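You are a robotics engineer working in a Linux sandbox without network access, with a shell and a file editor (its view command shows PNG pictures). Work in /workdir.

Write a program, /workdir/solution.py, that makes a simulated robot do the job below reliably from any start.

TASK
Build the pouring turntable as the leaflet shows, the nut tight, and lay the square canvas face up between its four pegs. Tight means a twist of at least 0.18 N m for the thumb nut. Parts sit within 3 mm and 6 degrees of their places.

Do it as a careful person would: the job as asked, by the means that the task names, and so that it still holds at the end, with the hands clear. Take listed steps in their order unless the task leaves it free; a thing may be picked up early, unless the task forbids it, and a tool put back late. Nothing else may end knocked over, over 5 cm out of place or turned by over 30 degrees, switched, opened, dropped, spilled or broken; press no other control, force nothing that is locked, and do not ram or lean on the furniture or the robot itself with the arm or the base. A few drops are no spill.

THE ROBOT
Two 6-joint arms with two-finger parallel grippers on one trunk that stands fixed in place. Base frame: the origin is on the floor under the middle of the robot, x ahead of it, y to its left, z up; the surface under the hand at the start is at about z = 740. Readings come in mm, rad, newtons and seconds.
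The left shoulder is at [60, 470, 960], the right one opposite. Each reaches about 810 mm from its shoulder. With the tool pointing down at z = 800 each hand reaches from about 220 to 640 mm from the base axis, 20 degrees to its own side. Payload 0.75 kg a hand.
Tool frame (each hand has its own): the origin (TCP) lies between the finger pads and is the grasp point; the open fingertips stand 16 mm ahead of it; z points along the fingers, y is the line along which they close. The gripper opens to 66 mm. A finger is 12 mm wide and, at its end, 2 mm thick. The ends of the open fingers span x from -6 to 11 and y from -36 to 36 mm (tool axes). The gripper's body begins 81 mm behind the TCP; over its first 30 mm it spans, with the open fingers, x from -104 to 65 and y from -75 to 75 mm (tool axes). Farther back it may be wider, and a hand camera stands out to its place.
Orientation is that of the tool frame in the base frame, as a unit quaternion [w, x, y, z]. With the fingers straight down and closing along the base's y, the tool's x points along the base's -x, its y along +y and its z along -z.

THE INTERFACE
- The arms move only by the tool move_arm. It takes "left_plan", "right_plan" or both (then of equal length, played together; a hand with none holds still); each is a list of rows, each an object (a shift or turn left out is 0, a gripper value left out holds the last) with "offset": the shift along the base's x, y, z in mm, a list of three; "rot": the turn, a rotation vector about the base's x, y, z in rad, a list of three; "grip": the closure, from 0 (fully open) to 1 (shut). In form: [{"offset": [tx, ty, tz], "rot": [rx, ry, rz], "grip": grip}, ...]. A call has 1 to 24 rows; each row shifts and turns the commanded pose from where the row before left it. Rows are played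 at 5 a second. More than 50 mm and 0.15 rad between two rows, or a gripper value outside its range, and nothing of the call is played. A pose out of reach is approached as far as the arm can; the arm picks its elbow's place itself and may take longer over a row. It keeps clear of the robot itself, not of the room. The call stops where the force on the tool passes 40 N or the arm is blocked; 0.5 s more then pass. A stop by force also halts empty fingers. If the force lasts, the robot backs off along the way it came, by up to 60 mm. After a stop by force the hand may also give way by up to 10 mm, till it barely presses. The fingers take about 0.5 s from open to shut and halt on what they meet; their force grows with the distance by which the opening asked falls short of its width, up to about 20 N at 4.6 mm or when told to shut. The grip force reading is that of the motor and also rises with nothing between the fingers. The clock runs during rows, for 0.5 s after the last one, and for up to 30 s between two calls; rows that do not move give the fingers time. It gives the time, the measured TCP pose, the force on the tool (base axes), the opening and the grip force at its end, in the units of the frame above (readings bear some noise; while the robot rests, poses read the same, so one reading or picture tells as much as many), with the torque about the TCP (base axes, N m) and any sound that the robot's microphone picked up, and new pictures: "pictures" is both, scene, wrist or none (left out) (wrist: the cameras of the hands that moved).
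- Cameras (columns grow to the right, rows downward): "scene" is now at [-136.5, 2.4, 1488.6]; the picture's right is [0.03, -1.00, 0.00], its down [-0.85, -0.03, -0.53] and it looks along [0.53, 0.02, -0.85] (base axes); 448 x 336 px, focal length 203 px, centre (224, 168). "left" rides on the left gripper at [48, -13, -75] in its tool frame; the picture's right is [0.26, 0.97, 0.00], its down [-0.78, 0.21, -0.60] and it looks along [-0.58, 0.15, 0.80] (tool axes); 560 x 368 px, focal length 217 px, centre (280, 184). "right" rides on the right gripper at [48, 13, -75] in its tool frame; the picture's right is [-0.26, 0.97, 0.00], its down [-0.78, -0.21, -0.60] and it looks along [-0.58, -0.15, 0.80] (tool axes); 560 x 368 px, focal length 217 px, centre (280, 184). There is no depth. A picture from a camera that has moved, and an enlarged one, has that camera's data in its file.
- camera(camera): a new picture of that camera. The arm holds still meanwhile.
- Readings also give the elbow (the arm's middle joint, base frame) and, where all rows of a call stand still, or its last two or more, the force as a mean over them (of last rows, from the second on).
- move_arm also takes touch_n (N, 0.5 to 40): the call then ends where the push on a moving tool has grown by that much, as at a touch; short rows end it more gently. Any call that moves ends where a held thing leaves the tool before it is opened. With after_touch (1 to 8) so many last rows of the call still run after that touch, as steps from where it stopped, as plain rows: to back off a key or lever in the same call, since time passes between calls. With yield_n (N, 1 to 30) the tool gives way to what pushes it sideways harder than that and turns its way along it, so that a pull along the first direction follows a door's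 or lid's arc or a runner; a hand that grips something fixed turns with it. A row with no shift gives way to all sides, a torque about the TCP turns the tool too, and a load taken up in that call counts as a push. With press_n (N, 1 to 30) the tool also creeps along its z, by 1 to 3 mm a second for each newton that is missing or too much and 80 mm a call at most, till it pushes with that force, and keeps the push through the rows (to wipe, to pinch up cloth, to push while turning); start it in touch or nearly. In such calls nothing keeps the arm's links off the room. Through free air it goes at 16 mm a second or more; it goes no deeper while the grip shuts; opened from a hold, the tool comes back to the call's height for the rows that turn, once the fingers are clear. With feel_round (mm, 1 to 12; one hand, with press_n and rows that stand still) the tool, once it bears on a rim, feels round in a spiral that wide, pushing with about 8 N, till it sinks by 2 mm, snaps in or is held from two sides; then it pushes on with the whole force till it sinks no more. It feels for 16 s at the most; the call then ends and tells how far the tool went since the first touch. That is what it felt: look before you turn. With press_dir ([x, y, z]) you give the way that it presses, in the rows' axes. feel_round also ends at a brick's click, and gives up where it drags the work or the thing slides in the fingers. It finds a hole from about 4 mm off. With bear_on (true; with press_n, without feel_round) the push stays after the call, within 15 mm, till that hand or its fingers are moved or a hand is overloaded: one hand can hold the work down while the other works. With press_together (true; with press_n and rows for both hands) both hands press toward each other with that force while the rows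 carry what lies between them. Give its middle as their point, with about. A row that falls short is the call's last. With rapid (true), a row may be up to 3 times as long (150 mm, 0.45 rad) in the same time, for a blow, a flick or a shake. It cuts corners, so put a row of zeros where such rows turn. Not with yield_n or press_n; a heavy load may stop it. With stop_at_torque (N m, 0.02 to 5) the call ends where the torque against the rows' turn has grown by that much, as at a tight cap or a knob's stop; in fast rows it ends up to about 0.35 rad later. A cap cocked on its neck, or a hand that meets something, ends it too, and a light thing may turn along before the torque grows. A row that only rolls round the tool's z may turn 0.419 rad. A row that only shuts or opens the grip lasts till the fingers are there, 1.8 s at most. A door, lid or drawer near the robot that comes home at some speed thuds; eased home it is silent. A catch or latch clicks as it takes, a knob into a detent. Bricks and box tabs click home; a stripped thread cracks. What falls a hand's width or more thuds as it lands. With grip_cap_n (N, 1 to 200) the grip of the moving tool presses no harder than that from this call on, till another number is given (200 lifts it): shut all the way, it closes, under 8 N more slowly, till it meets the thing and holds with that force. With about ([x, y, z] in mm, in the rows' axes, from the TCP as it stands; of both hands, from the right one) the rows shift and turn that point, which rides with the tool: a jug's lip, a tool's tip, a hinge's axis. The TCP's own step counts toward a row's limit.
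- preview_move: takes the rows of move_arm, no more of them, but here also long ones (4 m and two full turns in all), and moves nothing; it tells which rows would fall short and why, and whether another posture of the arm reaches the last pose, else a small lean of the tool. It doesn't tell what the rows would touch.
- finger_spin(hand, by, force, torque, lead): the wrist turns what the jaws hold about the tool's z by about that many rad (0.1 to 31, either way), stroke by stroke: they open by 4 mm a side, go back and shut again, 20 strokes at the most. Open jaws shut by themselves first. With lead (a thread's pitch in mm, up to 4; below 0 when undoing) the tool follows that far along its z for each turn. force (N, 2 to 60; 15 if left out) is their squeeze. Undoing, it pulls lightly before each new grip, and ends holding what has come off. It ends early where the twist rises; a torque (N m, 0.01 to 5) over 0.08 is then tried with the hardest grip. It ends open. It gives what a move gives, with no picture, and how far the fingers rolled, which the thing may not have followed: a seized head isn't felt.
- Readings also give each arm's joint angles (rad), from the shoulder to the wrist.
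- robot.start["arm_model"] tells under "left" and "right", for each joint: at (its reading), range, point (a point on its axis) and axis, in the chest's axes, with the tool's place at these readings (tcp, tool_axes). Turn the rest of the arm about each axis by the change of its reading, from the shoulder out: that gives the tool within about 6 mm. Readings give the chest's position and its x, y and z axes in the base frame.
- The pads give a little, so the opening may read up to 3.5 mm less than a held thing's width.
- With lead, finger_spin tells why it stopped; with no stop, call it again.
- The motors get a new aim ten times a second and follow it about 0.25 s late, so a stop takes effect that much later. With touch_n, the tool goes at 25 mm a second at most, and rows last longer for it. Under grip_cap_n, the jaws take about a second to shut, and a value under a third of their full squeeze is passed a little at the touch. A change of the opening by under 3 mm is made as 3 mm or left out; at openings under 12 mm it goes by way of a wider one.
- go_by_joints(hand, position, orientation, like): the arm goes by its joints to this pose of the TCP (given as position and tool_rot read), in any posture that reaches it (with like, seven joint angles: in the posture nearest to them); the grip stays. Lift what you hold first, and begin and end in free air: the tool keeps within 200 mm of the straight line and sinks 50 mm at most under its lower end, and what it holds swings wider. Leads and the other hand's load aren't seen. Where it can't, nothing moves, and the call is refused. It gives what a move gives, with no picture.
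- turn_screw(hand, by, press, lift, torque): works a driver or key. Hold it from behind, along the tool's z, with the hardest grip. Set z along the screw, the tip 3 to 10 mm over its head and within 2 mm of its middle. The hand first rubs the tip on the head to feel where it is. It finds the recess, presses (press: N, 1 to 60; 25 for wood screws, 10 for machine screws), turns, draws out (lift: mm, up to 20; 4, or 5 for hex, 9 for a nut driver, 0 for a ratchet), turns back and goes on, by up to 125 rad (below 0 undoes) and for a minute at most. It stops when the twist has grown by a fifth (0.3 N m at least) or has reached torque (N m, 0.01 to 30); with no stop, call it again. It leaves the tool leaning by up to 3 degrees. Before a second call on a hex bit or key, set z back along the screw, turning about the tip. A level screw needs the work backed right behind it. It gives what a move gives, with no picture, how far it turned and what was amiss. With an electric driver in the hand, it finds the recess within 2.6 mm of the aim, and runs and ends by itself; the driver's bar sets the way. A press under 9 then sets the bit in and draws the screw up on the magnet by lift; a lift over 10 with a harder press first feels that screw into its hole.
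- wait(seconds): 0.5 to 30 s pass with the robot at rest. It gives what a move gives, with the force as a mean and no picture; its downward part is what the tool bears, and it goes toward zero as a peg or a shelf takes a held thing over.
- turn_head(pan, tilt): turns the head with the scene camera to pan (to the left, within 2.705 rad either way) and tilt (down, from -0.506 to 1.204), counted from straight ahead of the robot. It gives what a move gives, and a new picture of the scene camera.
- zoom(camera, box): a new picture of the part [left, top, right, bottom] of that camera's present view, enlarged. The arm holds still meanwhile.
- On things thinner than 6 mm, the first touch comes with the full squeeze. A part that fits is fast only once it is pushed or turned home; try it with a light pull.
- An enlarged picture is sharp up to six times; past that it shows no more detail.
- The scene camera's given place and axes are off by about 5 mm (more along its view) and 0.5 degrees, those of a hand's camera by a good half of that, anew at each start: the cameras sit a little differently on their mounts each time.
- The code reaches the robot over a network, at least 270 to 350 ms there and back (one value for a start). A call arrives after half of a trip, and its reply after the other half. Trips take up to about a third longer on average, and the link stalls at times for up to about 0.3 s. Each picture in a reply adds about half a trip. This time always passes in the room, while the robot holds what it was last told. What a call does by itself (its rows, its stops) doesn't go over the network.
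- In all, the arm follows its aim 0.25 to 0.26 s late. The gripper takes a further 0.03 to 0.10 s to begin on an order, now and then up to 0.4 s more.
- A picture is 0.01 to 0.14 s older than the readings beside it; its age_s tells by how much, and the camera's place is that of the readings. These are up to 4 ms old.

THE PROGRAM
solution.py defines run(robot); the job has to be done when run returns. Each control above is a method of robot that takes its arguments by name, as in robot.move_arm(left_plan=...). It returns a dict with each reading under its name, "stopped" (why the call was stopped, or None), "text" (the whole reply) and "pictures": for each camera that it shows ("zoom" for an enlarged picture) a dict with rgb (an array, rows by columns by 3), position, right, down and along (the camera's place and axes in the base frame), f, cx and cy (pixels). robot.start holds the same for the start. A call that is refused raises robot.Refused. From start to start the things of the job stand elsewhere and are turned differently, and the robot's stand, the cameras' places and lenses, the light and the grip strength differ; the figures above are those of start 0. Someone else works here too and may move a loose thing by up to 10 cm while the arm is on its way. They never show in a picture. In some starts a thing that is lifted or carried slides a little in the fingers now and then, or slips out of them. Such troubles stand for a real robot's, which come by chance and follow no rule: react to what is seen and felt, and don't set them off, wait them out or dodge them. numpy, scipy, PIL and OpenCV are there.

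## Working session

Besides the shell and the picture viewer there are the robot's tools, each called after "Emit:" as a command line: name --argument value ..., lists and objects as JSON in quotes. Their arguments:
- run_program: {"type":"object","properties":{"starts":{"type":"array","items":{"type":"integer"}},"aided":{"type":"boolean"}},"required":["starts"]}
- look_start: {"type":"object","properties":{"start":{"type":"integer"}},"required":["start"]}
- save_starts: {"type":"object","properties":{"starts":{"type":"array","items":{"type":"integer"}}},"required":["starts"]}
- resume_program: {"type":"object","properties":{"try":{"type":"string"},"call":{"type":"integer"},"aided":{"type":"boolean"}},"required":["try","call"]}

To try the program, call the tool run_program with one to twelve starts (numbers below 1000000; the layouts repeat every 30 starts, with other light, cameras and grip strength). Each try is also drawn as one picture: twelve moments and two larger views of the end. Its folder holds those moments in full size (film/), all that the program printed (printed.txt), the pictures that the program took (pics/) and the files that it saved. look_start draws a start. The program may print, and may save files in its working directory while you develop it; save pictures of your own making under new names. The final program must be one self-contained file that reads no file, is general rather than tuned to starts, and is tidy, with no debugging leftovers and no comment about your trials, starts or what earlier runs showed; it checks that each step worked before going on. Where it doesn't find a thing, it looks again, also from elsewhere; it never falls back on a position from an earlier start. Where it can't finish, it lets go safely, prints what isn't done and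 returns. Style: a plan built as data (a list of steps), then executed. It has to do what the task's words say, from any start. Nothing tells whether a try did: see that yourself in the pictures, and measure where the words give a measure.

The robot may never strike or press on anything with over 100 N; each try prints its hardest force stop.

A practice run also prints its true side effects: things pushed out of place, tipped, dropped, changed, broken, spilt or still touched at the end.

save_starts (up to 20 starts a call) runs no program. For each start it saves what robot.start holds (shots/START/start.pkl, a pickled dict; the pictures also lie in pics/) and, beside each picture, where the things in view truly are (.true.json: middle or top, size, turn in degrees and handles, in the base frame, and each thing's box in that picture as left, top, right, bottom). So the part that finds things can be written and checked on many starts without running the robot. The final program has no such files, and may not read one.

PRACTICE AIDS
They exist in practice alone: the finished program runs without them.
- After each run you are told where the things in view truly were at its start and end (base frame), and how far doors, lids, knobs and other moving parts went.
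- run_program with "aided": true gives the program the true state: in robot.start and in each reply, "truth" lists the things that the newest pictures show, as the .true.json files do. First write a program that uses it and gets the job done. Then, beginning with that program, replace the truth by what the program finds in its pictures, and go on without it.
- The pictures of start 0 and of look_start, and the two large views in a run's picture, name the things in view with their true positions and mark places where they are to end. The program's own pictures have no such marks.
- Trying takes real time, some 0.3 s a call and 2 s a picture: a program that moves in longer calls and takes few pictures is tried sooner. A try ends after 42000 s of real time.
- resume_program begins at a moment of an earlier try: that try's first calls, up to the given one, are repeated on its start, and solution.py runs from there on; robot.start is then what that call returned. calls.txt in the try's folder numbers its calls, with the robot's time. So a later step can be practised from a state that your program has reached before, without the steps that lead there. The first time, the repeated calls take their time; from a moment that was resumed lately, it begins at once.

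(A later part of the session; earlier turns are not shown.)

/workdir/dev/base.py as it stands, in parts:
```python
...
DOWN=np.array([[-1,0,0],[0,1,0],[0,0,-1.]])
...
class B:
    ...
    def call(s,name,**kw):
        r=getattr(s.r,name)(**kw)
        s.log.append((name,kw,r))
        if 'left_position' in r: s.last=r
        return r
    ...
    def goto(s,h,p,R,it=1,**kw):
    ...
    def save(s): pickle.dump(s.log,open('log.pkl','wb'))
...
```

```bash
cd /workdir && ls && cat dev/base.py && cat dev/ex5.py && ls runs runs/009_start0 runs/009_start0/pics
```

```text
dev
listtruth.py
pics
runs
shots
solution.py
start0
import numpy as np, pickle, time
from scipy.spatial.transform import Rotation as Rot
DOWN=np.array([[-1,0,0],[0,1,0],[0,0,-1.]])
def Rz(a): return Rot.from_rotvec([0,0,a]).as_matrix()
def Ry(a): return Rot.from_rotvec([0,a,0]).as_matrix()
def Rx(a): return Rot.from_rotvec([a,0,0]).as_matrix()
def qmat(q): return Rot.from_quat([q[1],q[2],q[3],q[0]]).as_matrix()
class B:
    def __init__(s,robot):
        s.r=robot; s.last=robot.start; s.log=[('start',{},robot.start)]
    def call(s,name,**kw):
        r=getattr(s.r,name)(**kw)
        s.log.append((name,kw,r))
        if 'left_position' in r: s.last=r
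        return r
    def pose(s,h): return np.array(s.last[h+'_position']),qmat(s.last[h+'_tool_rot'])
    def rows(s,d,w,n=None,step=45,rstep=0.14):
        n=n or max(1,int(np.ceil(max(np.linalg.norm(d)/step,np.linalg.norm(w)/rstep))))
        return [{'offset':list(map(float,d/n)),'rot':list(map(float,w/n))} for _ in range(n)]
    def goto(s,h,p,R,it=1,**kw):
        for i in range(it):
            p0,R0=s.pose(h)
            rows=s.rows(np.array(p,float)-p0,Rot.from_matrix(R@R0.T).as_rotvec())
            for k in range(0,len(rows),24):
                r=s.call('move_arm',**{h+'_plan':rows[k:k+24]},**kw)
            p1,R1=s.pose(h)
            0 and print('goto',h,np.round(p1-p,1),np.round(np.degrees(Rot.from_matrix(R1@R.T).as_rotvec()),1),r['stopped'],r[h+'_force'])
        return r
    def save(s): pickle.dump(s.log,open('log.pkl','wb'))
def proj(p,X):
    d=np.array(X)-p['position']
    return np.array([p['cx']+p['f']*d@p['right']/(d@p['along']),p['cy']+p['f']*d@p['down']/(d@p['along'])])
def zoomat(b,h,pic,X,w):
    u=proj(pic,X); d=(np.array(X)-pic['position'])@pic['along']; k=w*pic['f']/d
    H,W=pic['rgb'].shape[:2]
    k=min(k,H/2); kx=k*W/H
    u[0]=np.clip(u[0],kx,W-kx);u[1]=np.clip(u[1],k,H-k)
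    box=[u[0]-kx,u[1]-k,u[0]+kx,u[1]+k]
    return b.call('zoom',camera=h,box=[float(max(0,round(x,3)-1e-3)) for x in box])
def run(robot):
    b=B(robot)
    b.goto('left',[320,380,1000],DOWN)
    b.goto('right',[380,-200,850],DOWN,it=2)
    p0,R0=b.pose('right')
    for yaw in (0,45,90,-45,-90):
        out=[]
        for lean in (0,12,24,36):
            R=Ry(np.radians(lean))@Rz(np.radians(yaw))@DOWN
            lo,hi=130,330
            for k in range(6):
                x=(lo+hi)/2
                rows=[{'rot':list(map(float,Rot.from_matrix(R@R0.T).as_rotvec()))},{'offset':[0,0,float(757-p0[2])]},{'offset':[float(x-p0[0]),0,0]}]
                t=robot.preview_move(right_plan=rows)['text']
                if 'short' in t and 'would fall short' in t: lo=x
                else: hi=x;ok=t
            out.append(round(hi))
        print(yaw,out)
    print(ok)
    b.call('turn_head',pan=0,tilt=.8)
    for R in (Ry(-1.57+.9)@Rz(1.57)@DOWN,Ry(-1.57+.9)@DOWN,Rx(1.57)@DOWN):
        b.goto('right',[430,-150,960],R,it=2)
        r=b.call('camera',camera='scene')
        p,R=b.pose('right')
        zoomat(b,'scene',r['pictures']['scene'],p-80*R[:,2],130)
    b.goto('right',[330,-380,950],DOWN)
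    b.goto('left',[435,88,860],DOWN,it=2)
    b.goto('left',[433,84,800],DOWN,it=2)
    r=b.call('move_arm',left_plan=[{'grip':1},{},{}]);print(r['left_finger_gap'],r['left_grip_force'],r['left_force'])
    r=b.call('move_arm',left_plan=[{'offset':[0,0,10]}]*3+[{}]*4);print(r['left_position'],r['left_force'])
    r=b.call('move_arm',left_plan=[{'offset':[-15,-5,0]}]*6+[{'offset':[0,0,-10]}]*3+[{}]*4);print(r['left_position'],r['left_force'])
    r=b.call('move_arm',left_plan=[{'grip':0},{}]+[{'offset':[0,0,30]}]*3)
    b.save()
runs:
002_start1
003_start0
004_start0
005_start0
006_start0
007_start1
007_start2
007_start3
007_start9
008_start0
009_start0

runs/009_start0:
calls.txt
film
film.png
log.pkl
pics
printed.txt
solution.py

runs/009_start0/pics:
000_left.json
000_left.png
000_right.json
000_right.png
000_scene.json
000_scene.png
132_scene.json
132_scene.png
135_scene.json
135_scene.png
136_zoom.json
136_zoom.png
139_scene.json
139_scene.png
140_zoom.json
140_zoom.png
143_scene.json
143_scene.png
144_zoom.json
144_zoom.png
```

```bash
cd /workdir && cat dev/fit0.py && cat dev/t7.py && cat dev/mont.py && cat listtruth.py
```

```text
# development-only bundle adjuster with free dimensions
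import numpy as np, cv2, json, pickle, glob
from scipy.spatial.transform import Rotation as Rot
from scipy.optimize import least_squares
from PIL import Image
D0=dict(fh=10,cr=12,ch=18,sr=5,sc=1.5, bb=5.35, hh=27,hr=4,hc=1, nw=15.3,nd=7,ah=4.3,ae=82,aeh=4.3, wb=4.2,wt=2, nr=13,nb=4, p1=12,p2=24,pr=6,p3=34,pt=2,bt=8,
        fr=70,ft=62,br=17.5,bh=11,Hr=24,ht=51,wr=12,nh=11,pc=14,pH=38,cs=75,ct=17)
def boxedges(x0,x1,y0,y1,z0,z1,bottom=False):
    E=[]
    c=[(x0,y0),(x1,y0),(x1,y1),(x0,y1)]
    for i in range(4):
        a,b=c[i],c[(i+1)%4]
        E.append(('l',(*a,z1),(*b,z1)))
        if bottom: E.append(('l',(*a,z0),(*b,z0))); E.append(('l',(*a,z0),(*a,z1)))
    return E
def model(name,D):
    d=type('d',(),D)
    if name=='spindle foot':
        return [('c',0,0,d.fh,d.fr),('c',0,0,0,d.fr),('c',0,0,d.ch,d.cr),('c',0,0,d.fh,d.cr),('c',0,0,d.ft,d.sr-d.sc),('c',0,0,d.ft-d.sc,d.sr),('s',d.ch,d.ft-d.sc,d.sr),('s',d.fh,d.ch,d.cr)],[('c',0,d.fh,d.fr),('c',0,d.ch,d.cr),('c',0,d.ft-d.sc,d.sr),('c',0,d.ft,d.sr-d.sc)]
    if name=='thrust bearing': return [('c',0,0,d.bh,d.br),('c',0,0,d.bh,d.bb)],[('c',0,d.bh,d.br)]
    if name=='turntable hub': return [('c',0,0,d.hh,d.Hr),('c',0,0,0,d.Hr),('s',0,d.hh,d.Hr),('c',0,0,d.ht,d.hr-d.hc),('s',d.hh,d.ht-d.hc,d.hr)],[('c',0,d.hh,d.Hr),('c',0,d.ht-d.hc,d.hr)]
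    if name=='blue cross arm':
        return boxedges(-100,-d.nw,-15,15,0,14)+boxedges(d.nw,100,-15,15,0,14)+[('l',(-100,s*15,0),(100,s*15,0)) for s in (-1,1)]+[('l',(-d.nw,s*15,14-d.nd),(d.nw,s*15,14-d.nd)) for s in (-1,1)]+[('c',0,0,14-d.nd,d.ah),('c',d.ae,0,14,d.aeh),('c',-d.ae,0,14,d.aeh)],[('b',-100,-d.nw,-15,15,0,14),('b',d.nw,100,-15,15,0,14),('b',-100,100,-15,15,0,14-d.nd)]
    if name=='pink cross arm':
        return boxedges(-100,100,-15,15,0,14)+[('c',0,0,14,d.ah),('c',d.ae,0,14,d.aeh),('c',-d.ae,0,14,d.aeh)],[('b',-100,100,-15,15,0,14)]
    if name=='steel washer': return [('c',0,0,d.wt,d.wr),('c',0,0,d.wt,d.wb)],[('c',0,d.wt,d.wr)]
    if name=='thumb nut': return [('c',0,0,d.nh,d.nr),('c',0,0,d.nh,d.nb),('c',0,0,0,d.nr),('s',0,d.nh,d.nr)],[('c',0,d.nh,d.nr)]
    if name=='canvas peg': return [('c',0,0,d.p2,d.pc),('c',0,0,d.p1,d.pc),('s',d.p1,d.p2,d.pc),('s',d.p2,d.p3,d.pr),('c',0,0,d.p3,d.pr),('c',0,0,d.p2,d.pr),('c',0,0,d.pH,d.pt)],[('c',d.p1,d.p2,d.pc),('c',0,d.p3,d.pr),('c',0,d.pH,d.pt)]
    if name=='square blank canvas': return boxedges(-d.cs,d.cs,-d.cs,d.cs,0,d.ct,True),[('b',-d.cs,d.cs,-d.cs,d.cs,0,d.ct)]
    if name=='peg block': return boxedges(-105,105,-20,20,0,16),[('b',-105,105,-20,20,0,16)]
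    if name=='washer board': return boxedges(-55,55,-28,28,0,d.bt),[('b',-55,55,-28,28,0,d.bt)]
    return [],[]
def sample(E,cam,counts):
    P=[];T=[]
    for e,n in zip(E,counts):
        s=(np.arange(n)+.5)/n
        if e[0]=='c':
            a=2*np.pi*s;P.append(np.c_[e[1]+e[4]*np.cos(a),e[2]+e[4]*np.sin(a),np.full(n,e[3])]);T.append(np.c_[-np.sin(a),np.cos(a),0*a])
        elif e[0]=='l':
            a,b=np.array(e[1],float),np.array(e[2],float);P.append(a+s[:,None]*(b-a));T.append(np.tile((b-a)/np.linalg.norm(b-a),(n,1)))
        else:
            rho=np.hypot(*cam[:2]);h=np.arccos(min(1,e[3]/rho));a0=np.arctan2(cam[1],cam[0])
            a=a0+h*np.where(np.arange(n)%2,1,-1)
            P.append(np.c_[e[3]*np.cos(a),e[3]*np.sin(a),e[1]+s*(e[2]-e[1])]);T.append(np.tile([0,0,1.],(n,1)))
    return np.vstack(P),np.vstack(T)
def elen(e): return 2*np.pi*e[4] if e[0]=='c' else np.linalg.norm(np.subtract(e[1],e[2])) if e[0]=='l' else 2*(e[2]-e[1])
def hidden(S,P,C,eps=.12):
    d=C-P;hid=np.zeros(len(P),bool)
    with np.errstate(all='ignore'):
      for s in S:
        if s[0]=='b':
            lo=np.array(s[1::2])+eps;hi=np.array(s[2::2])-eps
            a,b=(lo-P)/d,(hi-P)/d;t0=np.minimum(a,b).max(1);t1=np.maximum(a,b).min(1)
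        else:
            a,b=(s[1]+eps-P[:,2])/d[:,2],(s[2]-eps-P[:,2])/d[:,2]
            A=(d[:,:2]**2).sum(1);B=(d[:,:2]*P[:,:2]).sum(1);q=np.sqrt(B*B-A*((P[:,:2]**2).sum(1)-(s[3]-eps)**2))
            t0=np.maximum(np.minimum(a,b),(-B-q)/A);t1=np.minimum(np.maximum(a,b),(-B+q)/A)
        hid|=(np.maximum(t0,0)<np.minimum(t1,1))
    return hid
def Rz(a): c,s=np.cos(a),np.sin(a);return np.array([[c,-s,0],[s,c,0],[0,0,1]])
def load(path):
    p=json.load(open(path[:-4]+'.json'));p['rgb']=np.array(Image.open(path).convert('RGB'));return p
def camR(p):
    M=np.array([p['right'],p['down'],p['along']]).T;u,_,v=np.linalg.svd(M);return u@v
def project(p,R,c,X):
    Y=(X-c)@R;return np.c_[p['cx']-.5+p['f']*Y[:,0]/Y[:,2],p['cy']-.5+p['f']*Y[:,1]/Y[:,2]],Y[:,2]
def fingermask(p):
    if 'fm' not in p:
        g=cv2.GaussianBlur(p['rgb'].max(2),(0,0),1.5)<p.get('dark',42)
        n,lab=cv2.connectedComponents(g.astype(np.uint8))
        ids=set(lab[-1])|set(lab[len(lab)//3:,0])|set(lab[len(lab)//3:,-1]);ids.discard(0)
        p['fm']=cv2.dilate(np.isin(lab,list(ids)).astype(np.uint8),np.ones((9,9),np.uint8))>0
    return p['fm']
def visible(p,R,c,parts,D,step=5):
    out=[]
    M=[model(q['name'],D) for q in parts]
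    H,W=p['rgb'].shape[:2];fm=fingermask(p)
    for k,q in enumerate(parts):
        E,S=M[k]
        if not E: continue
        Rq=Rz(q['yaw']);cl=Rq.T@(c-q['t']);dist=np.linalg.norm(cl)
        if p['f']/dist<.55: continue
        counts=[int(np.clip(elen(e)*p['f']/dist/step,4,150)) for e in E]
        P,T=sample(E,cl,counts);X=P@Rq.T+q['t'];u,z=project(p,R,c,X)
        ok=(z>20)&(u[:,0]>4)&(u[:,0]<W-5)&(u[:,1]>4)&(u[:,1]<H-5)
        if ok.sum()<8: continue
        ok[ok]&=~fm[u[ok,1].astype(int),u[ok,0].astype(int)]
        for j,o in enumerate(parts):
            if M[j][1]:
                Ro=Rz(o['yaw']);ok&=~hidden(M[j][1],(X-o['t'])@Ro,Ro.T@(c-o['t']))
        u2,_=project(p,R,c,X+.1*T@Rq.T);t=u2-u;t/=np.linalg.norm(t,axis=1)[:,None]+1e-9
        if ok.sum()>=8: out.append(dict(k=k,counts=counts,ok=ok,u=u[ok],n=np.c_[-t[ok,1],t[ok,0]],eid=np.repeat(np.arange(len(E)),counts)[ok]))
    return out
def search(p,u,n,sig):
    if 'im' not in p: p['im']=cv2.GaussianBlur(p['rgb'].astype(np.float32),(0,0),.8)
    K=int(3*sig+3);s=np.arange(-K,K+.1,.5);t=np.c_[n[:,1],-n[:,0]];pr=0
    for a in (-1.5,0,1.5):
        m=(u[:,None]+s[None,:,None]*n[:,None]+a*t[:,None]).astype(np.float32)
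        pr=pr+cv2.remap(p['im'],m[...,0],m[...,1],cv2.INTER_LINEAR,borderMode=cv2.BORDER_REPLICATE)/3
    g=np.linalg.norm(pr[:,2:]-pr[:,:-2],axis=2);s=s[1:-1]
    a,b,c=g[:,:-2],g[:,1:-1],g[:,2:];pk=(b>=a)&(b>c)&(b>2)
    d=s[1:-1]+.25*(a-c)/np.minimum(a-2*b+c,-1e-6)*pk
    w=pk*b/(b+8)*np.exp(-d**2/2/sig**2);j=w.argmax(1);i=np.arange(len(u))
    return d[i,j],w[i,j]
def shift(p,V,rad):
    im=cv2.GaussianBlur(p['rgb'].astype(np.float32),(0,0),2)
    gx=cv2.Sobel(im,-1,1,0)/8;gy=cv2.Sobel(im,-1,0,1)/8
    u=np.vstack([v['u'] for v in V]);n=np.vstack([v['n'] for v in V]);H,W=im.shape[:2]
    sel=np.linspace(0,len(u)-1,min(len(u),250)).astype(int);u=u[sel];n=n[sel]
    g=np.arange(-rad,rad+1,2);dx,dy=np.meshgrid(g,g);sc=0;fm=fingermask(p)
    for a,b in zip(u,n):
        x=np.clip(a[0]+dx,0,W-1).astype(int);y=np.clip(a[1]+dy,0,H-1).astype(int)
        m=np.linalg.norm(gx[y,x]*b[0]+gy[y,x]*b[1],axis=2);o=np.linalg.norm(gx[y,x]*b[1]-gy[y,x]*b[0],axis=2);m=np.maximum(m-o,0)*~fm[y,x];sc=sc+m/(m+4)
    j=np.unravel_index(sc.argmax(),sc.shape);return np.array([dx[j],dy[j]],float)
def fitcam(p,parts,D,R=None,c=None,rad=40,sigs=(8,6,4,3,2,1.5,1.2,1.2)):
    R=camR(p) if R is None else R;c=np.array(p['position'],float) if c is None else c
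    if rad:
        V=visible(p,R,c,parts,D)
        if not V: return R,c,0,None
        d=shift(p,V,rad);u=np.vstack([v['u'] for v in V]).mean(0)
        a=np.r_[(u-[p['cx'],p['cy']])/p['f'],1];b=np.r_[(u+d-[p['cx'],p['cy']])/p['f'],1]
        w=np.cross(b,a)/np.linalg.norm(a)/np.linalg.norm(b);R=R@Rot.from_rotvec(w).as_matrix()
    R0,c0=R.copy(),c.copy()
    for sig in sigs:
        V=visible(p,R,c,parts,D)
        if not V: return R,c,0,None
        X=np.vstack([points(v,parts,D,c) for v in V]);u=np.vstack([v['u'] for v in V]);n=np.vstack([v['n'] for v in V])
        d,w=search(p,u,n,sig);Y=(X-c)@R
        g=(np.c_[n,-(n*Y[:,:2]).sum(1)/Y[:,2]]*p['f']/Y[:,2:])@R.T
        J=-np.c_[g,np.cross(X-c,g)]
        Pi=np.diag([1/15**2]*3+[1/.06**2]*3);x0=np.r_[c-c0,Rot.from_matrix(R@R0.T).as_rotvec()]
        A=J.T@(J*w[:,None])/sig**2+Pi;x=np.linalg.solve(A,J.T@(w*d)/sig**2-Pi@x0)
        c=c+x[:3];R=Rot.from_rotvec(x[3:]).as_matrix()@R
    return R,c,w.mean(),np.linalg.inv(A)
def points(v,parts,D,c):
    q=parts[v['k']];Rq=Rz(q['yaw']);P,_=sample(model(q['name'],D)[0],Rq.T@(c-q['t']),v['counts']);return P[v['ok']]@Rq.T+q['t']
def draw(p,R,c,parts,D,s=2):
    im=cv2.resize(p['rgb'],None,fx=s,fy=s,interpolation=cv2.INTER_CUBIC)
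    for v in visible(p,R,c,parts,D):
        d,w=search(p,v['u'],v['n'],1.2)
        for a,ww in zip(v['u'],w): cv2.circle(im,(int(round((a[0]+.5)*s-.5)),int(round((a[1]+.5)*s-.5))),1,(0,255,0) if ww>.25 else (255,0,0),-1)
    return im
def truthparts(things):
    return [dict(name=t['name'],t=np.array([*t['centre'][:2],t['foot_top_z'][0]],float),yaw=np.radians(t['yaw'])) for t in things if not t['tilt']]
def grid(ims,cols,out):
    H=max(i.shape[0] for i in ims);W=max(i.shape[1] for i in ims);M=np.zeros((H*((len(ims)+cols-1)//cols),W*cols,3),np.uint8)
    for i,im in enumerate(ims): M[i//cols*H:i//cols*H+im.shape[0],i%cols*W:i%cols*W+im.shape[1]]=im
    Image.fromarray(M).save(out)
import sys;sys.path.insert(0,'dev')
from fit0 import *
np.set_printoptions(linewidth=220,suppress=True,precision=2)
def qmat(q): return Rot.from_quat([q[1],q[2],q[3],q[0]]).as_matrix()
J=[0,1,3,4,5,6]
def fk(m,q):
    R=np.eye(3);t=np.zeros(3);ax=[];pt=[]
    for k,j in enumerate(J):
        a=R@m['axis'][j];a/=np.linalg.norm(a);p=R@m['point'][j]+t;ax.append(a);pt.append(p+[0,0,960])
        Q=Rot.from_rotvec(a*(q[k]-m['at'][j])).as_matrix();R=Q@R;t=Q@(t-p)+p
    p=R@m['tcp']+t+[0,0,960];ax=np.array(ax)
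    return p,R@np.array(m['tool_axes']).T,np.vstack([np.cross(ax,p-np.array(pt)).T,ax.T])
def ik(m,p,R,q):
    for i in range(6):
        p0,R0,Jq=fk(m,q);q=q+np.linalg.solve(Jq,np.r_[p-p0,Rot.from_matrix(R@R0.T).as_rotvec()])
    return q
def series(run,h):
    log=pickle.load(open(f'runs/{run}/log.pkl','rb'));st=log[0][2];m=st['arm_model'][h]
    pc=np.array(st[h+'_position']);Rc=qmat(st[h+'_tool_rot']);out=[];qp=np.array(st[h+'_joint angles'])[J]
    for name,kw,r in log[1:]:
        if name not in('move_arm','wait'): continue
        rows=kw.get(h+'_plan',[])
        for row in rows:
            pc=pc+row.get('offset',0);Rc=Rot.from_rotvec(row.get('rot',[0,0,0])).as_matrix()@Rc
        if np.linalg.norm(pc-r[h+'_position'])>22 or Rot.from_matrix(Rc@qmat(r[h+'_tool_rot']).T).magnitude()>.08: print('break',run,h,len(out));break
        q=ik(m,np.array(r[h+'_position']),qmat(r[h+'_tool_rot']),np.array(r[h+'_joint angles'])[J]);qc=ik(m,pc,Rc,q)
        Jq=fk(m,q)[2];tau=Jq.T@np.r_[np.array(r[h+'_force'])/1000,r[h+'_torque']]
        out.append(np.r_[qc-q,tau,q-qp,q]);qp=q
    return np.array(out)
if __name__=='__main__':
  from PIL import ImageDraw
  runs=[('006_start0','right'),('007_start1','right'),('007_start9','right'),('007_start9','left'),('007_start2','left'),('007_start3','left')]
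  im=Image.new('RGB',(6*260,len(runs)*170),'white');dr=ImageDraw.Draw(im)
  for i,(run,h) in enumerate(runs):
    A=series(run,h)
    for j in range(6):
        x0,y0=j*260+130,i*170+85;dr.line([x0-125,y0,x0+125,y0],fill='gray');dr.line([x0,y0-80,x0,y0+80],fill='gray');s=[2,6,4,1,1,.5][j]
        for k in(-2,-1,1,2): dr.line([x0+k*50,y0-3,x0+k*50,y0+3],fill='gray')
        dr.text((x0-125,y0-80),f'{run} {h} j{j} ymax {s}',fill='black')
        for a in A:
            x,y=x0+a[j]*5000,y0-a[6+j]/s*80;dr.ellipse([x-1.5,y-1.5,x+1.5,y+1.5],fill='red' if a[12+j]>.001 else 'blue' if a[12+j]<-.001 else 'green')
  im.save('pics/m.png')
import sys,glob
from PIL import Image, ImageDraw
def mont(files,out,cols=3,scale=1.0):
    ims=[Image.open(f).convert('RGB') for f in files]
    W=max(i.size[0] for i in ims);H=max(i.size[1] for i in ims)
    rows=(len(ims)+cols-1)//cols
    M=Image.new('RGB',(W*cols,H*rows))
    for i,im in enumerate(ims):
        ImageDraw.Draw(im).text((3,3),files[i].split('/')[-1][:-4],fill=(0,255,0))
        M.paste(im,((i%cols)*W,(i//cols)*H))
    if scale!=1: M=M.resize((int(M.size[0]*scale),int(M.size[1]*scale)),Image.LANCZOS)
    M.save(out)
if __name__=='__main__':
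    mont(sys.argv[4:],sys.argv[1],int(sys.argv[2]),float(sys.argv[3]))
import json,sys,glob
for s in range(int(sys.argv[1]),int(sys.argv[2])):
    seen={}
    for c in ['scene','left','right']:
        for t in json.load(open(f'shots/{s}/pics/000_{c}.true.json'))['things']:
            seen[(t['name'],tuple(t['centre']))]=t
    print('== start',s)
    print('; '.join(f"{k[0].replace('canvas peg','peg')} {[int(x) for x in k[1]]} y{t['yaw']:.0f}"+(f" t{t['tilt']}" if t['tilt'] else '')+('' if k[0]!='canvas peg' else f" z{t['foot_top_z']}") for k,t in sorted(seen.items())))
```

View /workdir/start0/pics/000_scene.png

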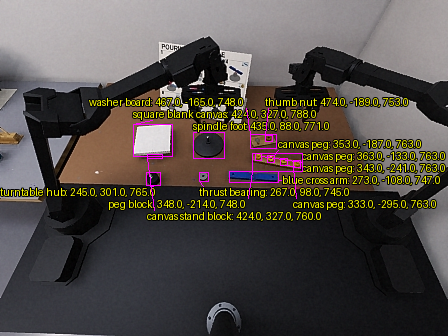

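```bash
cd /workdir && python3 dev/mont.py pics/m.png 3 1.2 runs/009_start0/pics/136_zoom.png runs/009_start0/pics/140_zoom.png runs/009_start0/pics/144_zoom.png && python3 listtruth.py 0 20; ls pics | head -50; cat shots/0/pics/000_scene.true.json | head -c 1500
```

```text
== start 0
blue cross arm [273, -108, 747] y87; peg [333, -295, 763] y-101 z[744.0, 782.0]; peg [343, -241, 763] y-101 z[744.0, 782.0]; peg [353, -187, 763] y-101 z[744.0, 782.0]; peg [363, -133, 763] y-101 z[744.0, 782.0]; canvas stand block [424, 327, 760] y-82; peg block [348, -214, 748] y-101; spindle foot [435, 88, 771] y36; square blank canvas [424, 327, 788] y-82; steel washer [459, -136, 757] y-75; thrust bearing [267, 98, 745] y-167; thumb nut [474, -189, 753] y-75; turntable hub [245, 301, 765] y-17; washer board [467, -165, 748] y-75
== start 1
blue cross arm [320, -379, 747] y-89; peg [385, -186, 763] y-86 z[744.0, 782.0]; peg [388, -240, 763] y-86 z[744.0, 782.0]; peg [392, -295, 763] y-86 z[744.0, 782.0]; peg [396, -350, 763] y-86 z[744.0, 782.0]; canvas stand block [337, 189, 760] y-84; leaflet [664, 65, 873] y-91; peg block [390, -268, 748] y-86; pink cross arm [247, -329, 747] y-87; spindle foot [344, -26, 771] y-52; square blank canvas [337, 189, 788] y-84; steel washer [555, -243, 757] y-82; thrust bearing [523, -56, 745] y-89; thumb nut [563, -297, 753] y-82; turntable hub [344, 352, 765] y-14; washer board [559, -273, 748] y-82
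== start 2
blue cross arm [369, -142, 747] y-90; peg [444, -183, 763] y-96 z[744.0, 782.0]; peg [450, -129, 763] y-96 z[744.0, 782.0]; peg [456, -376, 759] y-152 z[740.0, 778.0]; peg [456, -74, 763] y-96 z[744.0, 782.0]; canvas stand block [520, 285, 760] y-96; peg block [447, -156, 748] y-96; pink cross arm [296, -191, 747] y-92; spindle foot [515, 95, 771] y-102; square blank canvas [520, 285, 788] y-96; steel washer [610, -69, 757] y-101; thrust bearing [390, 299, 745] y8; thumb nut [599, -123, 753] y-101; turntable hub [310, 244, 765] y-131; washer board [604, -98, 748] y-101
== start 3
blue cross arm [312, -251, 747] y91; peg [388, -218, 763] y-90 z[744.0, 782.0]; peg [388, -163, 763] y-90 z[744.0, 782.0]; peg [388, -108, 763] y-90 z[744.0, 782.0]; peg [508, -278, 759] y54 z[740.0, 778.0]; canvas stand block [419, 258, 760] y-79; leaflet [759, 111, 873] y-87; peg block [388, -190, 748] y-90; pink cross arm [253, -190, 747] y-88; spindle foot [507, 0, 771] y-178; square blank canvas [419, 258, 788] y-79; steel washer [561, -141, 757] y-122; thrust bearing [593, 180, 745] y-141; thumb nut [548, -204, 753] y-61; turntable hub [275, 92, 765] y-22; washer board [545, -167, 748] y-122
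== start 4
blue cross arm [280, -203, 747] y-84; peg [315, -346, 759] y127 z[740.0, 778.0]; peg [352, -233, 763] y-94 z[744.0, 782.0]; peg [356, -178, 763] y-94 z[744.0, 782.0]; peg [360, -123, 763] y-94 z[744.0, 782.0]; leaflet [676, 50, 873] y-75; peg block [354, -205, 748] y-94; spindle foot [299, 42, 771] y170; square blank canvas [415, 253, 788] y-115; steel washer [480, -96, 757] y-86; thrust bearing [209, 186, 745] y-177; thumb nut [474, -170, 753] y104; turntable hub [427, 100, 765] y-170; washer board [482, -126, 748] y-86
== start 5
blue cross arm [262, -210, 747] y89; peg [324, -275, 763] y-103 z[744.0, 782.0]; peg [337, -222, 763] y-103 z[744.0, 782.0]; peg [349, -168, 763] y-103 z[744.0, 782.0]; peg [362, -115, 763] y-103 z[744.0, 782.0]; peg block [343, -195, 748] y-103; spindle foot [354, 31, 771] y-78; square blank canvas [391, 306, 788] y-104; steel washer [497, -104, 757] y-92; thrust bearing [236, 296, 745] y44; thumb nut [495, -159, 753] y-92; turntable hub [216, 142, 765] y-173; washer board [496, -134, 748] y-92
== start 6
blue cross arm [269, -238, 747] y-86; peg [349, -132, 763] y-86 z[744.0, 782.0]; peg [352, -187, 763] y-86 z[744.0, 782.0]; peg [355, -242, 763] y-86 z[744.0, 782.0]; peg [440, -373, 759] y158 z[740.0, 778.0]; canvas stand block [393, 249, 760] y-79; leaflet [627, 54, 873] y-100; peg block [354, -214, 748] y-86; spindle foot [361, 11, 771] y-86; square blank canvas [393, 249, 788] y-79; steel washer [443, -156, 757] y-91; thrust bearing [284, 332, 745] y-14; thumb nut [442, -211, 753] y-91; turntable hub [230, 147, 765] y124; washer board [442, -186, 748] y-91
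== start 7
blue cross arm [330, -223, 747] y-92; peg [412, -330, 763] y-91 z[744.0, 782.0]; peg [413, -275, 763] y-91 z[744.0, 782.0]; peg [414, -220, 763] y-91 z[744.0, 782.0]; peg [415, -165, 763] y-91 z[744.0, 782.0]; peg block [413, -248, 748] y-91; pink cross arm [357, -432, 747] y152; spindle foot [494, -16, 771] y106; square blank canvas [475, 261, 788] y-109; thrust bearing [340, 126, 745] y94; turntable hub [249, 140, 765] y-72; washer board [552, -219, 748] y-107
== start 8
blue cross arm [271, -212, 747] y-89; peg [321, -337, 759] y17 z[740.0, 778.0]; peg [332, -110, 763] y-87 z[744.0, 782.0]; peg [335, -164, 763] y-87 z[744.0, 782.0]; peg [337, -219, 763] y-87 z[744.0, 782.0]; canvas stand block [390, 304, 760] y-65; leaflet [701, 172, 873] y-83; peg block [336, -192, 748] y-87; spindle foot [341, 27, 771] y-83; square blank canvas [390, 304, 788] y-65; steel washer [492, -113, 757] y-107; thrust bearing [379, 201, 745] y112; thumb nut [453, -157, 753] y-174; turntable hub [272, 154, 765] y-102; washer board [483, -142, 748] y-107
== start 9
blue cross arm [313, -167, 747] y-89; peg [404, -242, 763] y-95 z[744.0, 782.0]; peg [410, -187, 763] y-95 z[744.0, 782.0]; peg [415, -133, 763] y-95 z[744.0, 782.0]; peg [458, -371, 759] y-109 z[740.0, 778.0]; canvas stand block [463, 273, 760] y-113; peg block [407, -215, 748] y-95; pink cross arm [259, -175, 747] y-92; spindle foot [462, 21, 771] y62; square blank canvas [463, 273, 788] y-113; steel washer [542, -134, 757] y-89; thrust bearing [404, 161, 745] y-53; thumb nut [543, -203, 753] y-44; turntable hub [309, 249, 765] y4; washer board [542, -164, 748] y-89
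== start 10
blue cross arm [393, -247, 747] y-91; peg [441, -377, 754] y-16 t127 z[730.0, 778.0]; peg [448, -249, 763] y-92 z[744.0, 782.0]; peg [450, -194, 763] y-92 z[744.0, 782.0]; peg [452, -139, 763] y-92 z[744.0, 782.0]; canvas stand block [523, 239, 760] y-69; peg block [449, -222, 748] y-92; pink cross arm [297, -256, 747] y-86; spindle foot [516, 2, 771] y-48; square blank canvas [523, 239, 788] y-69; steel washer [539, -196, 757] y-101; thrust bearing [381, 270, 745] y-156; thumb nut [529, -250, 753] y-101; turntable hub [328, 35, 765] y-145; washer board [534, -225, 748] y-101
== start 11
blue cross arm [378, -225, 747] y91; peg [439, -332, 763] y-94 z[744.0, 782.0]; peg [442, -277, 763] y-94 z[744.0, 782.0]; peg [446, -222, 763] y-94 z[744.0, 782.0]; peg [450, -167, 763] y-94 z[744.0, 782.0]; canvas stand block [508, 318, 760] y-70; peg block [444, -249, 748] y-94; pink cross arm [316, -228, 747] y-96; spindle foot [436, 18, 771] y-85; square blank canvas [508, 318, 788] y-70; steel washer [575, -46, 757] y-68; thrust bearing [554, 99, 745] y-160; thumb nut [583, -94, 753] y61; turntable hub [464, 175, 765] y87; washer board [586, -73, 748] y-68
== start 12
blue cross arm [369, -205, 747] y-86; peg [432, -90, 763] y-86 z[744.0, 782.0]; peg [436, -145, 763] y-86 z[744.0, 782.0]; peg [439, -200, 763] y-86 z[744.0, 782.0]; peg [538, -274, 759] y168 z[740.0, 778.0]; peg block [437, -173, 748] y-86; pink cross arm [306, -162, 747] y-93; spindle foot [400, 47, 771] y-21; square blank canvas [570, 248, 788] y-109; thrust bearing [457, 222, 745] y-163; thumb nut [536, -126, 753] y87; turntable hub [304, 372, 765] y-102; washer board [556, -98, 748] y-76
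== start 13
blue cross arm [287, -177, 747] y-88; peg [320, -403, 759] y-130 z[740.0, 778.0]; peg [355, -42, 763] y-88 z[744.0, 782.0]; peg [356, -97, 763] y-88 z[744.0, 782.0]; peg [358, -152, 763] y-88 z[744.0, 782.0]; canvas stand block [422, 315, 760] y-88; leaflet [668, 5, 873] y-88; peg block [357, -124, 748] y-88; pink cross arm [204, -212, 747] y-92; spindle foot [465, 104, 771] y169; square blank canvas [422, 315, 788] y-88; steel washer [469, -90, 757] y-113; thumb nut [435, -151, 753] y164; turntable hub [285, 132, 765] y19; washer board [457, -118, 748] y-113
== start 14
blue cross arm [280, -178, 747] y-90; peg [308, -385, 759] y-66 z[740.0, 778.0]; peg [334, -122, 763] y-87 z[744.0, 782.0]; peg [337, -177, 763] y-87 z[744.0, 782.0]; peg [340, -232, 763] y-87 z[744.0, 782.0]; leaflet [667, 172, 873] y-85; peg block [339, -205, 748] y-87; spindle foot [441, 53, 771] y162; square blank canvas [433, 268, 788] y-109; steel washer [468, -180, 757] y-96; thrust bearing [280, 253, 745] y10; thumb nut [440, -233, 753] y63; turntable hub [219, 163, 765] y147; washer board [465, -209, 748] y-96
== start 15
blue cross arm [370, -182, 747] y-95; peg [431, -91, 763] y-87 z[744.0, 782.0]; peg [434, -146, 763] y-87 z[744.0, 782.0]; peg [437, -201, 763] y-87 z[744.0, 782.0]; peg [497, -254, 759] y-46 z[740.0, 778.0]; canvas stand block [471, 299, 760] y-72; peg block [436, -173, 748] y-87; pink cross arm [296, -232, 747] y-98; spindle foot [392, 30, 771] y-101; square blank canvas [471, 299, 788] y-72; steel washer [567, -57, 757] y-60; thrust bearing [432, 395, 745] y-156; turntable hub [526, 137, 765] y-149; washer board [582, -83, 748] y-60
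== start 16
blue cross arm [301, -158, 747] y-89; peg [237, -364, 759] y98 z[740.0, 778.0]; peg [358, -104, 763] y-87 z[744.0, 782.0]; peg [361, -159, 763] y-87 z[744.0, 782.0]; peg [364, -214, 763] y-87 z[744.0, 782.0]; canvas stand block [439, 270, 760] y-102; peg block [362, -186, 748] y-87; pink cross arm [234, -163, 747] y-89; spindle foot [438, 41, 771] y113; square blank canvas [439, 270, 788] y-102; thrust bearing [310, 199, 745] y-71; thumb nut [509, -191, 753] y-84; turntable hub [263, 110, 765] y96; washer board [507, -166, 748] y-84
== start 17
blue cross arm [282, -248, 747] y-92; peg [346, -285, 763] y-92 z[744.0, 782.0]; peg [348, -230, 763] y-92 z[744.0, 782.0]; peg [350, -175, 763] y-92 z[744.0, 782.0]; peg [433, -396, 759] y1 z[740.0, 778.0]; canvas stand block [467, 231, 760] y-83; peg block [347, -258, 748] y-92; pink cross arm [222, -259, 747] y-95; spindle foot [327, -8, 771] y-99; square blank canvas [467, 231, 788] y-83; steel washer [474, -142, 757] y-110; thrust bearing [338, 291, 745] y157; thumb nut [455, -194, 753] y-110; turntable hub [483, -50, 765] y-133; washer board [464, -170, 748] y-110
== start 18
blue cross arm [281, -245, 747] y-86; peg [349, -137, 763] y-85 z[744.0, 782.0]; peg [354, -192, 763] y-85 z[744.0, 782.0]; peg [359, -247, 763] y-85 z[744.0, 782.0]; peg [415, -392, 759] y-105 z[740.0, 778.0]; canvas stand block [320, 269, 760] y-91; leaflet [692, 134, 873] y-87; peg block [356, -219, 748] y-85; pink cross arm [205, -166, 747] y-85; spindle foot [371, 11, 771] y-172; square blank canvas [320, 269, 788] y-91; steel washer [484, -154, 757] y-67; thrust bearing [501, 161, 745] y-133; thumb nut [505, -205, 753] y-67; turntable hub [244, 105, 765] y-113; washer board [496, -182, 748] y-67
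== start 19
blue cross arm [328, -197, 747] y-90; peg [393, -370, 763] y-94 z[744.0, 782.0]; peg [396, -315, 763] y-94 z[744.0, 782.0]; peg [400, -261, 763] y-94 z[744.0, 782.0]; peg [403, -206, 763] y-94 z[744.0, 782.0]; canvas stand block [502, 241, 760] y-115; leaflet [757, 111, 873] y-79; peg block [398, -288, 748] y-94; pink cross arm [272, -233, 747] y-88; spindle foot [501, 25, 771] y91; square blank canvas [502, 241, 788] y-115; thrust bearing [372, -14, 745] y75; thumb nut [497, -233, 753] y-77; turntable hub [252, 189, 765] y-109; washer board [514, -191, 748] y-100
m.png
m0.png
m1.png
{"time_s": 0.0, "things": [{"name": "spindle foot", "centre": [435.0, 88.0, 771.0], "size": [140.0, 140.0, 62.0], "yaw": 36.0, "tilt": 0, "foot_top_z": [740.0, 802.0], "box": [193, 132, 224, 158]}, {"name": "thrust bearing", "centre": [267.0, 98.0, 745.0], "size": [35.0, 35.0, 11.0], "yaw": -167.0, "tilt": 0, "foot_top_z": [740.0, 751.0], "box": [199, 172, 208, 181]}, {"name": "turntable hub", "centre": [245.0, 301.0, 765.0], "size": [48.0, 48.0, 51.0], "yaw": -17.0, "tilt": 0, "foot_top_z": [740.0, 791.0], "box": [146, 172, 160, 185]}, {"name": "blue cross arm", "centre": [273.0, -108.0, 747.0], "size": [200.0, 30.0, 14.0], "yaw": 87.0, "tilt": 0, "foot_top_z": [740.0, 754.0], "box": [229, 171, 278, 182]}, {"name": "steel washer", "centre": [459.0, -136.0, 757.0], "size": [24.0, 24.0, 2.0], "yaw": -75.0, "tilt": 0, "foot_top_z": [756.0, 758.0]}, {"name": "canvas peg", "centre": [363.0, -133.0, 763.0], "size": [28.0, 28.0, 38.0], "yaw": -101.0, "tilt": 0, "foot_top_z": [744.0, 782.0], "box": [255, 153, 261, 160]}, {"name": "canvas peg", "centre": [353.0, -187.0, 763.0], "size": [28.0, 28.0, 38.0], "yaw": -101.0, "tilt": 0, "foot_top_z": [744.0, 782.0], "box": [267, 155, 274, 162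]}, {"name": "canvas peg", "centre": [343.0, -241.0, 763.0], "size": [28.0, 28.0, 38.0], "yaw": -101.0, "tilt": 0, "foot_top_z": [744.0, 782.0], "box": [280, 158, 287, 165]}, {"name": "canvas peg", "centre": [333.0, -295.0, 763.0], "size": [28.0, 28.0, 38.0], "yaw": -101.0, "tilt": 0, "foot_top_z": [74
```

View /workdir/pics/m.png

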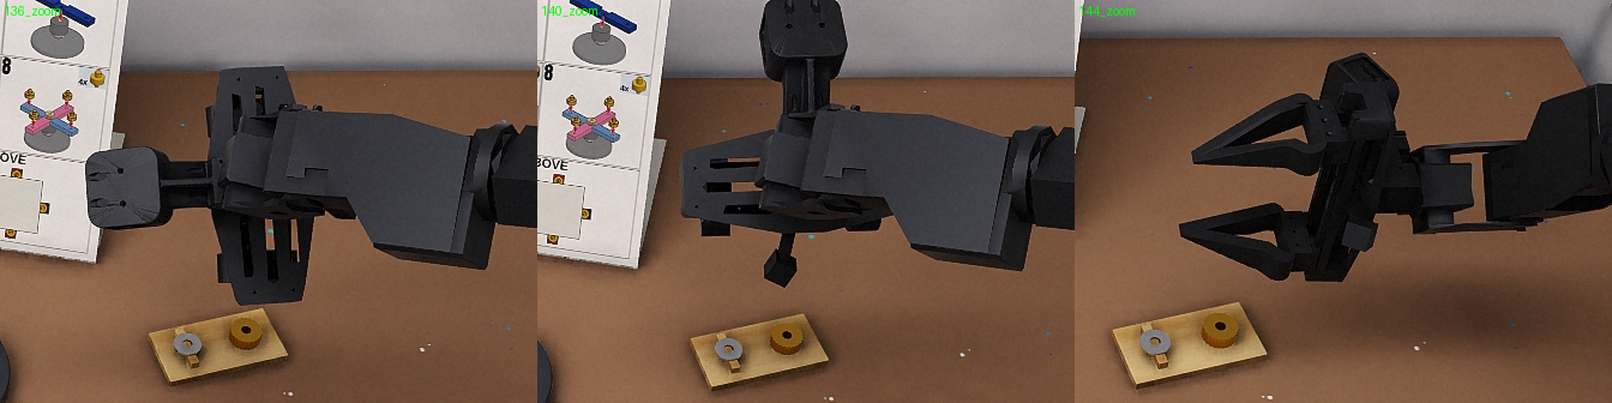

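```bash
cd /workdir && cat > dev/ex6.py <<'E'
def run(robot):
    b=B(robot)
    b.goto('right',[330,-380,950],DOWN)
    b.goto('left',[435,88,860],DOWN,it=2)
    b.goto('left',[433,84,782],DOWN,it=2)
    r=b.call('move_arm',left_plan=[{'grip':1},{},{}]);print(r['left_position'],r['left_finger_gap'],r['left_grip_force'],r['left_force'])
    for k in range(6):
        r=b.call('move_arm',left_plan=[{'offset':[-8,0,0]}]*2+[{}]*2);print(r['left_position'],r['left_force'],r['left_finger_gap'],r['stopped'])
    for k in range(5):
        r=b.call('move_arm',left_plan=[{'offset':[0,-8,0]}]*2+[{}]*2);print(r['left_position'],r['left_force'],r['left_finger_gap'],r['stopped'])
    b.call('camera',camera='left')
    r=b.call('move_arm',left_plan=[{'grip':0},{}]+[{'offset':[0,0,30]}]*3)
    b.save()
E
cat dev/base.py dev/ex6.py > solution.py
```

```text
(no output)
```

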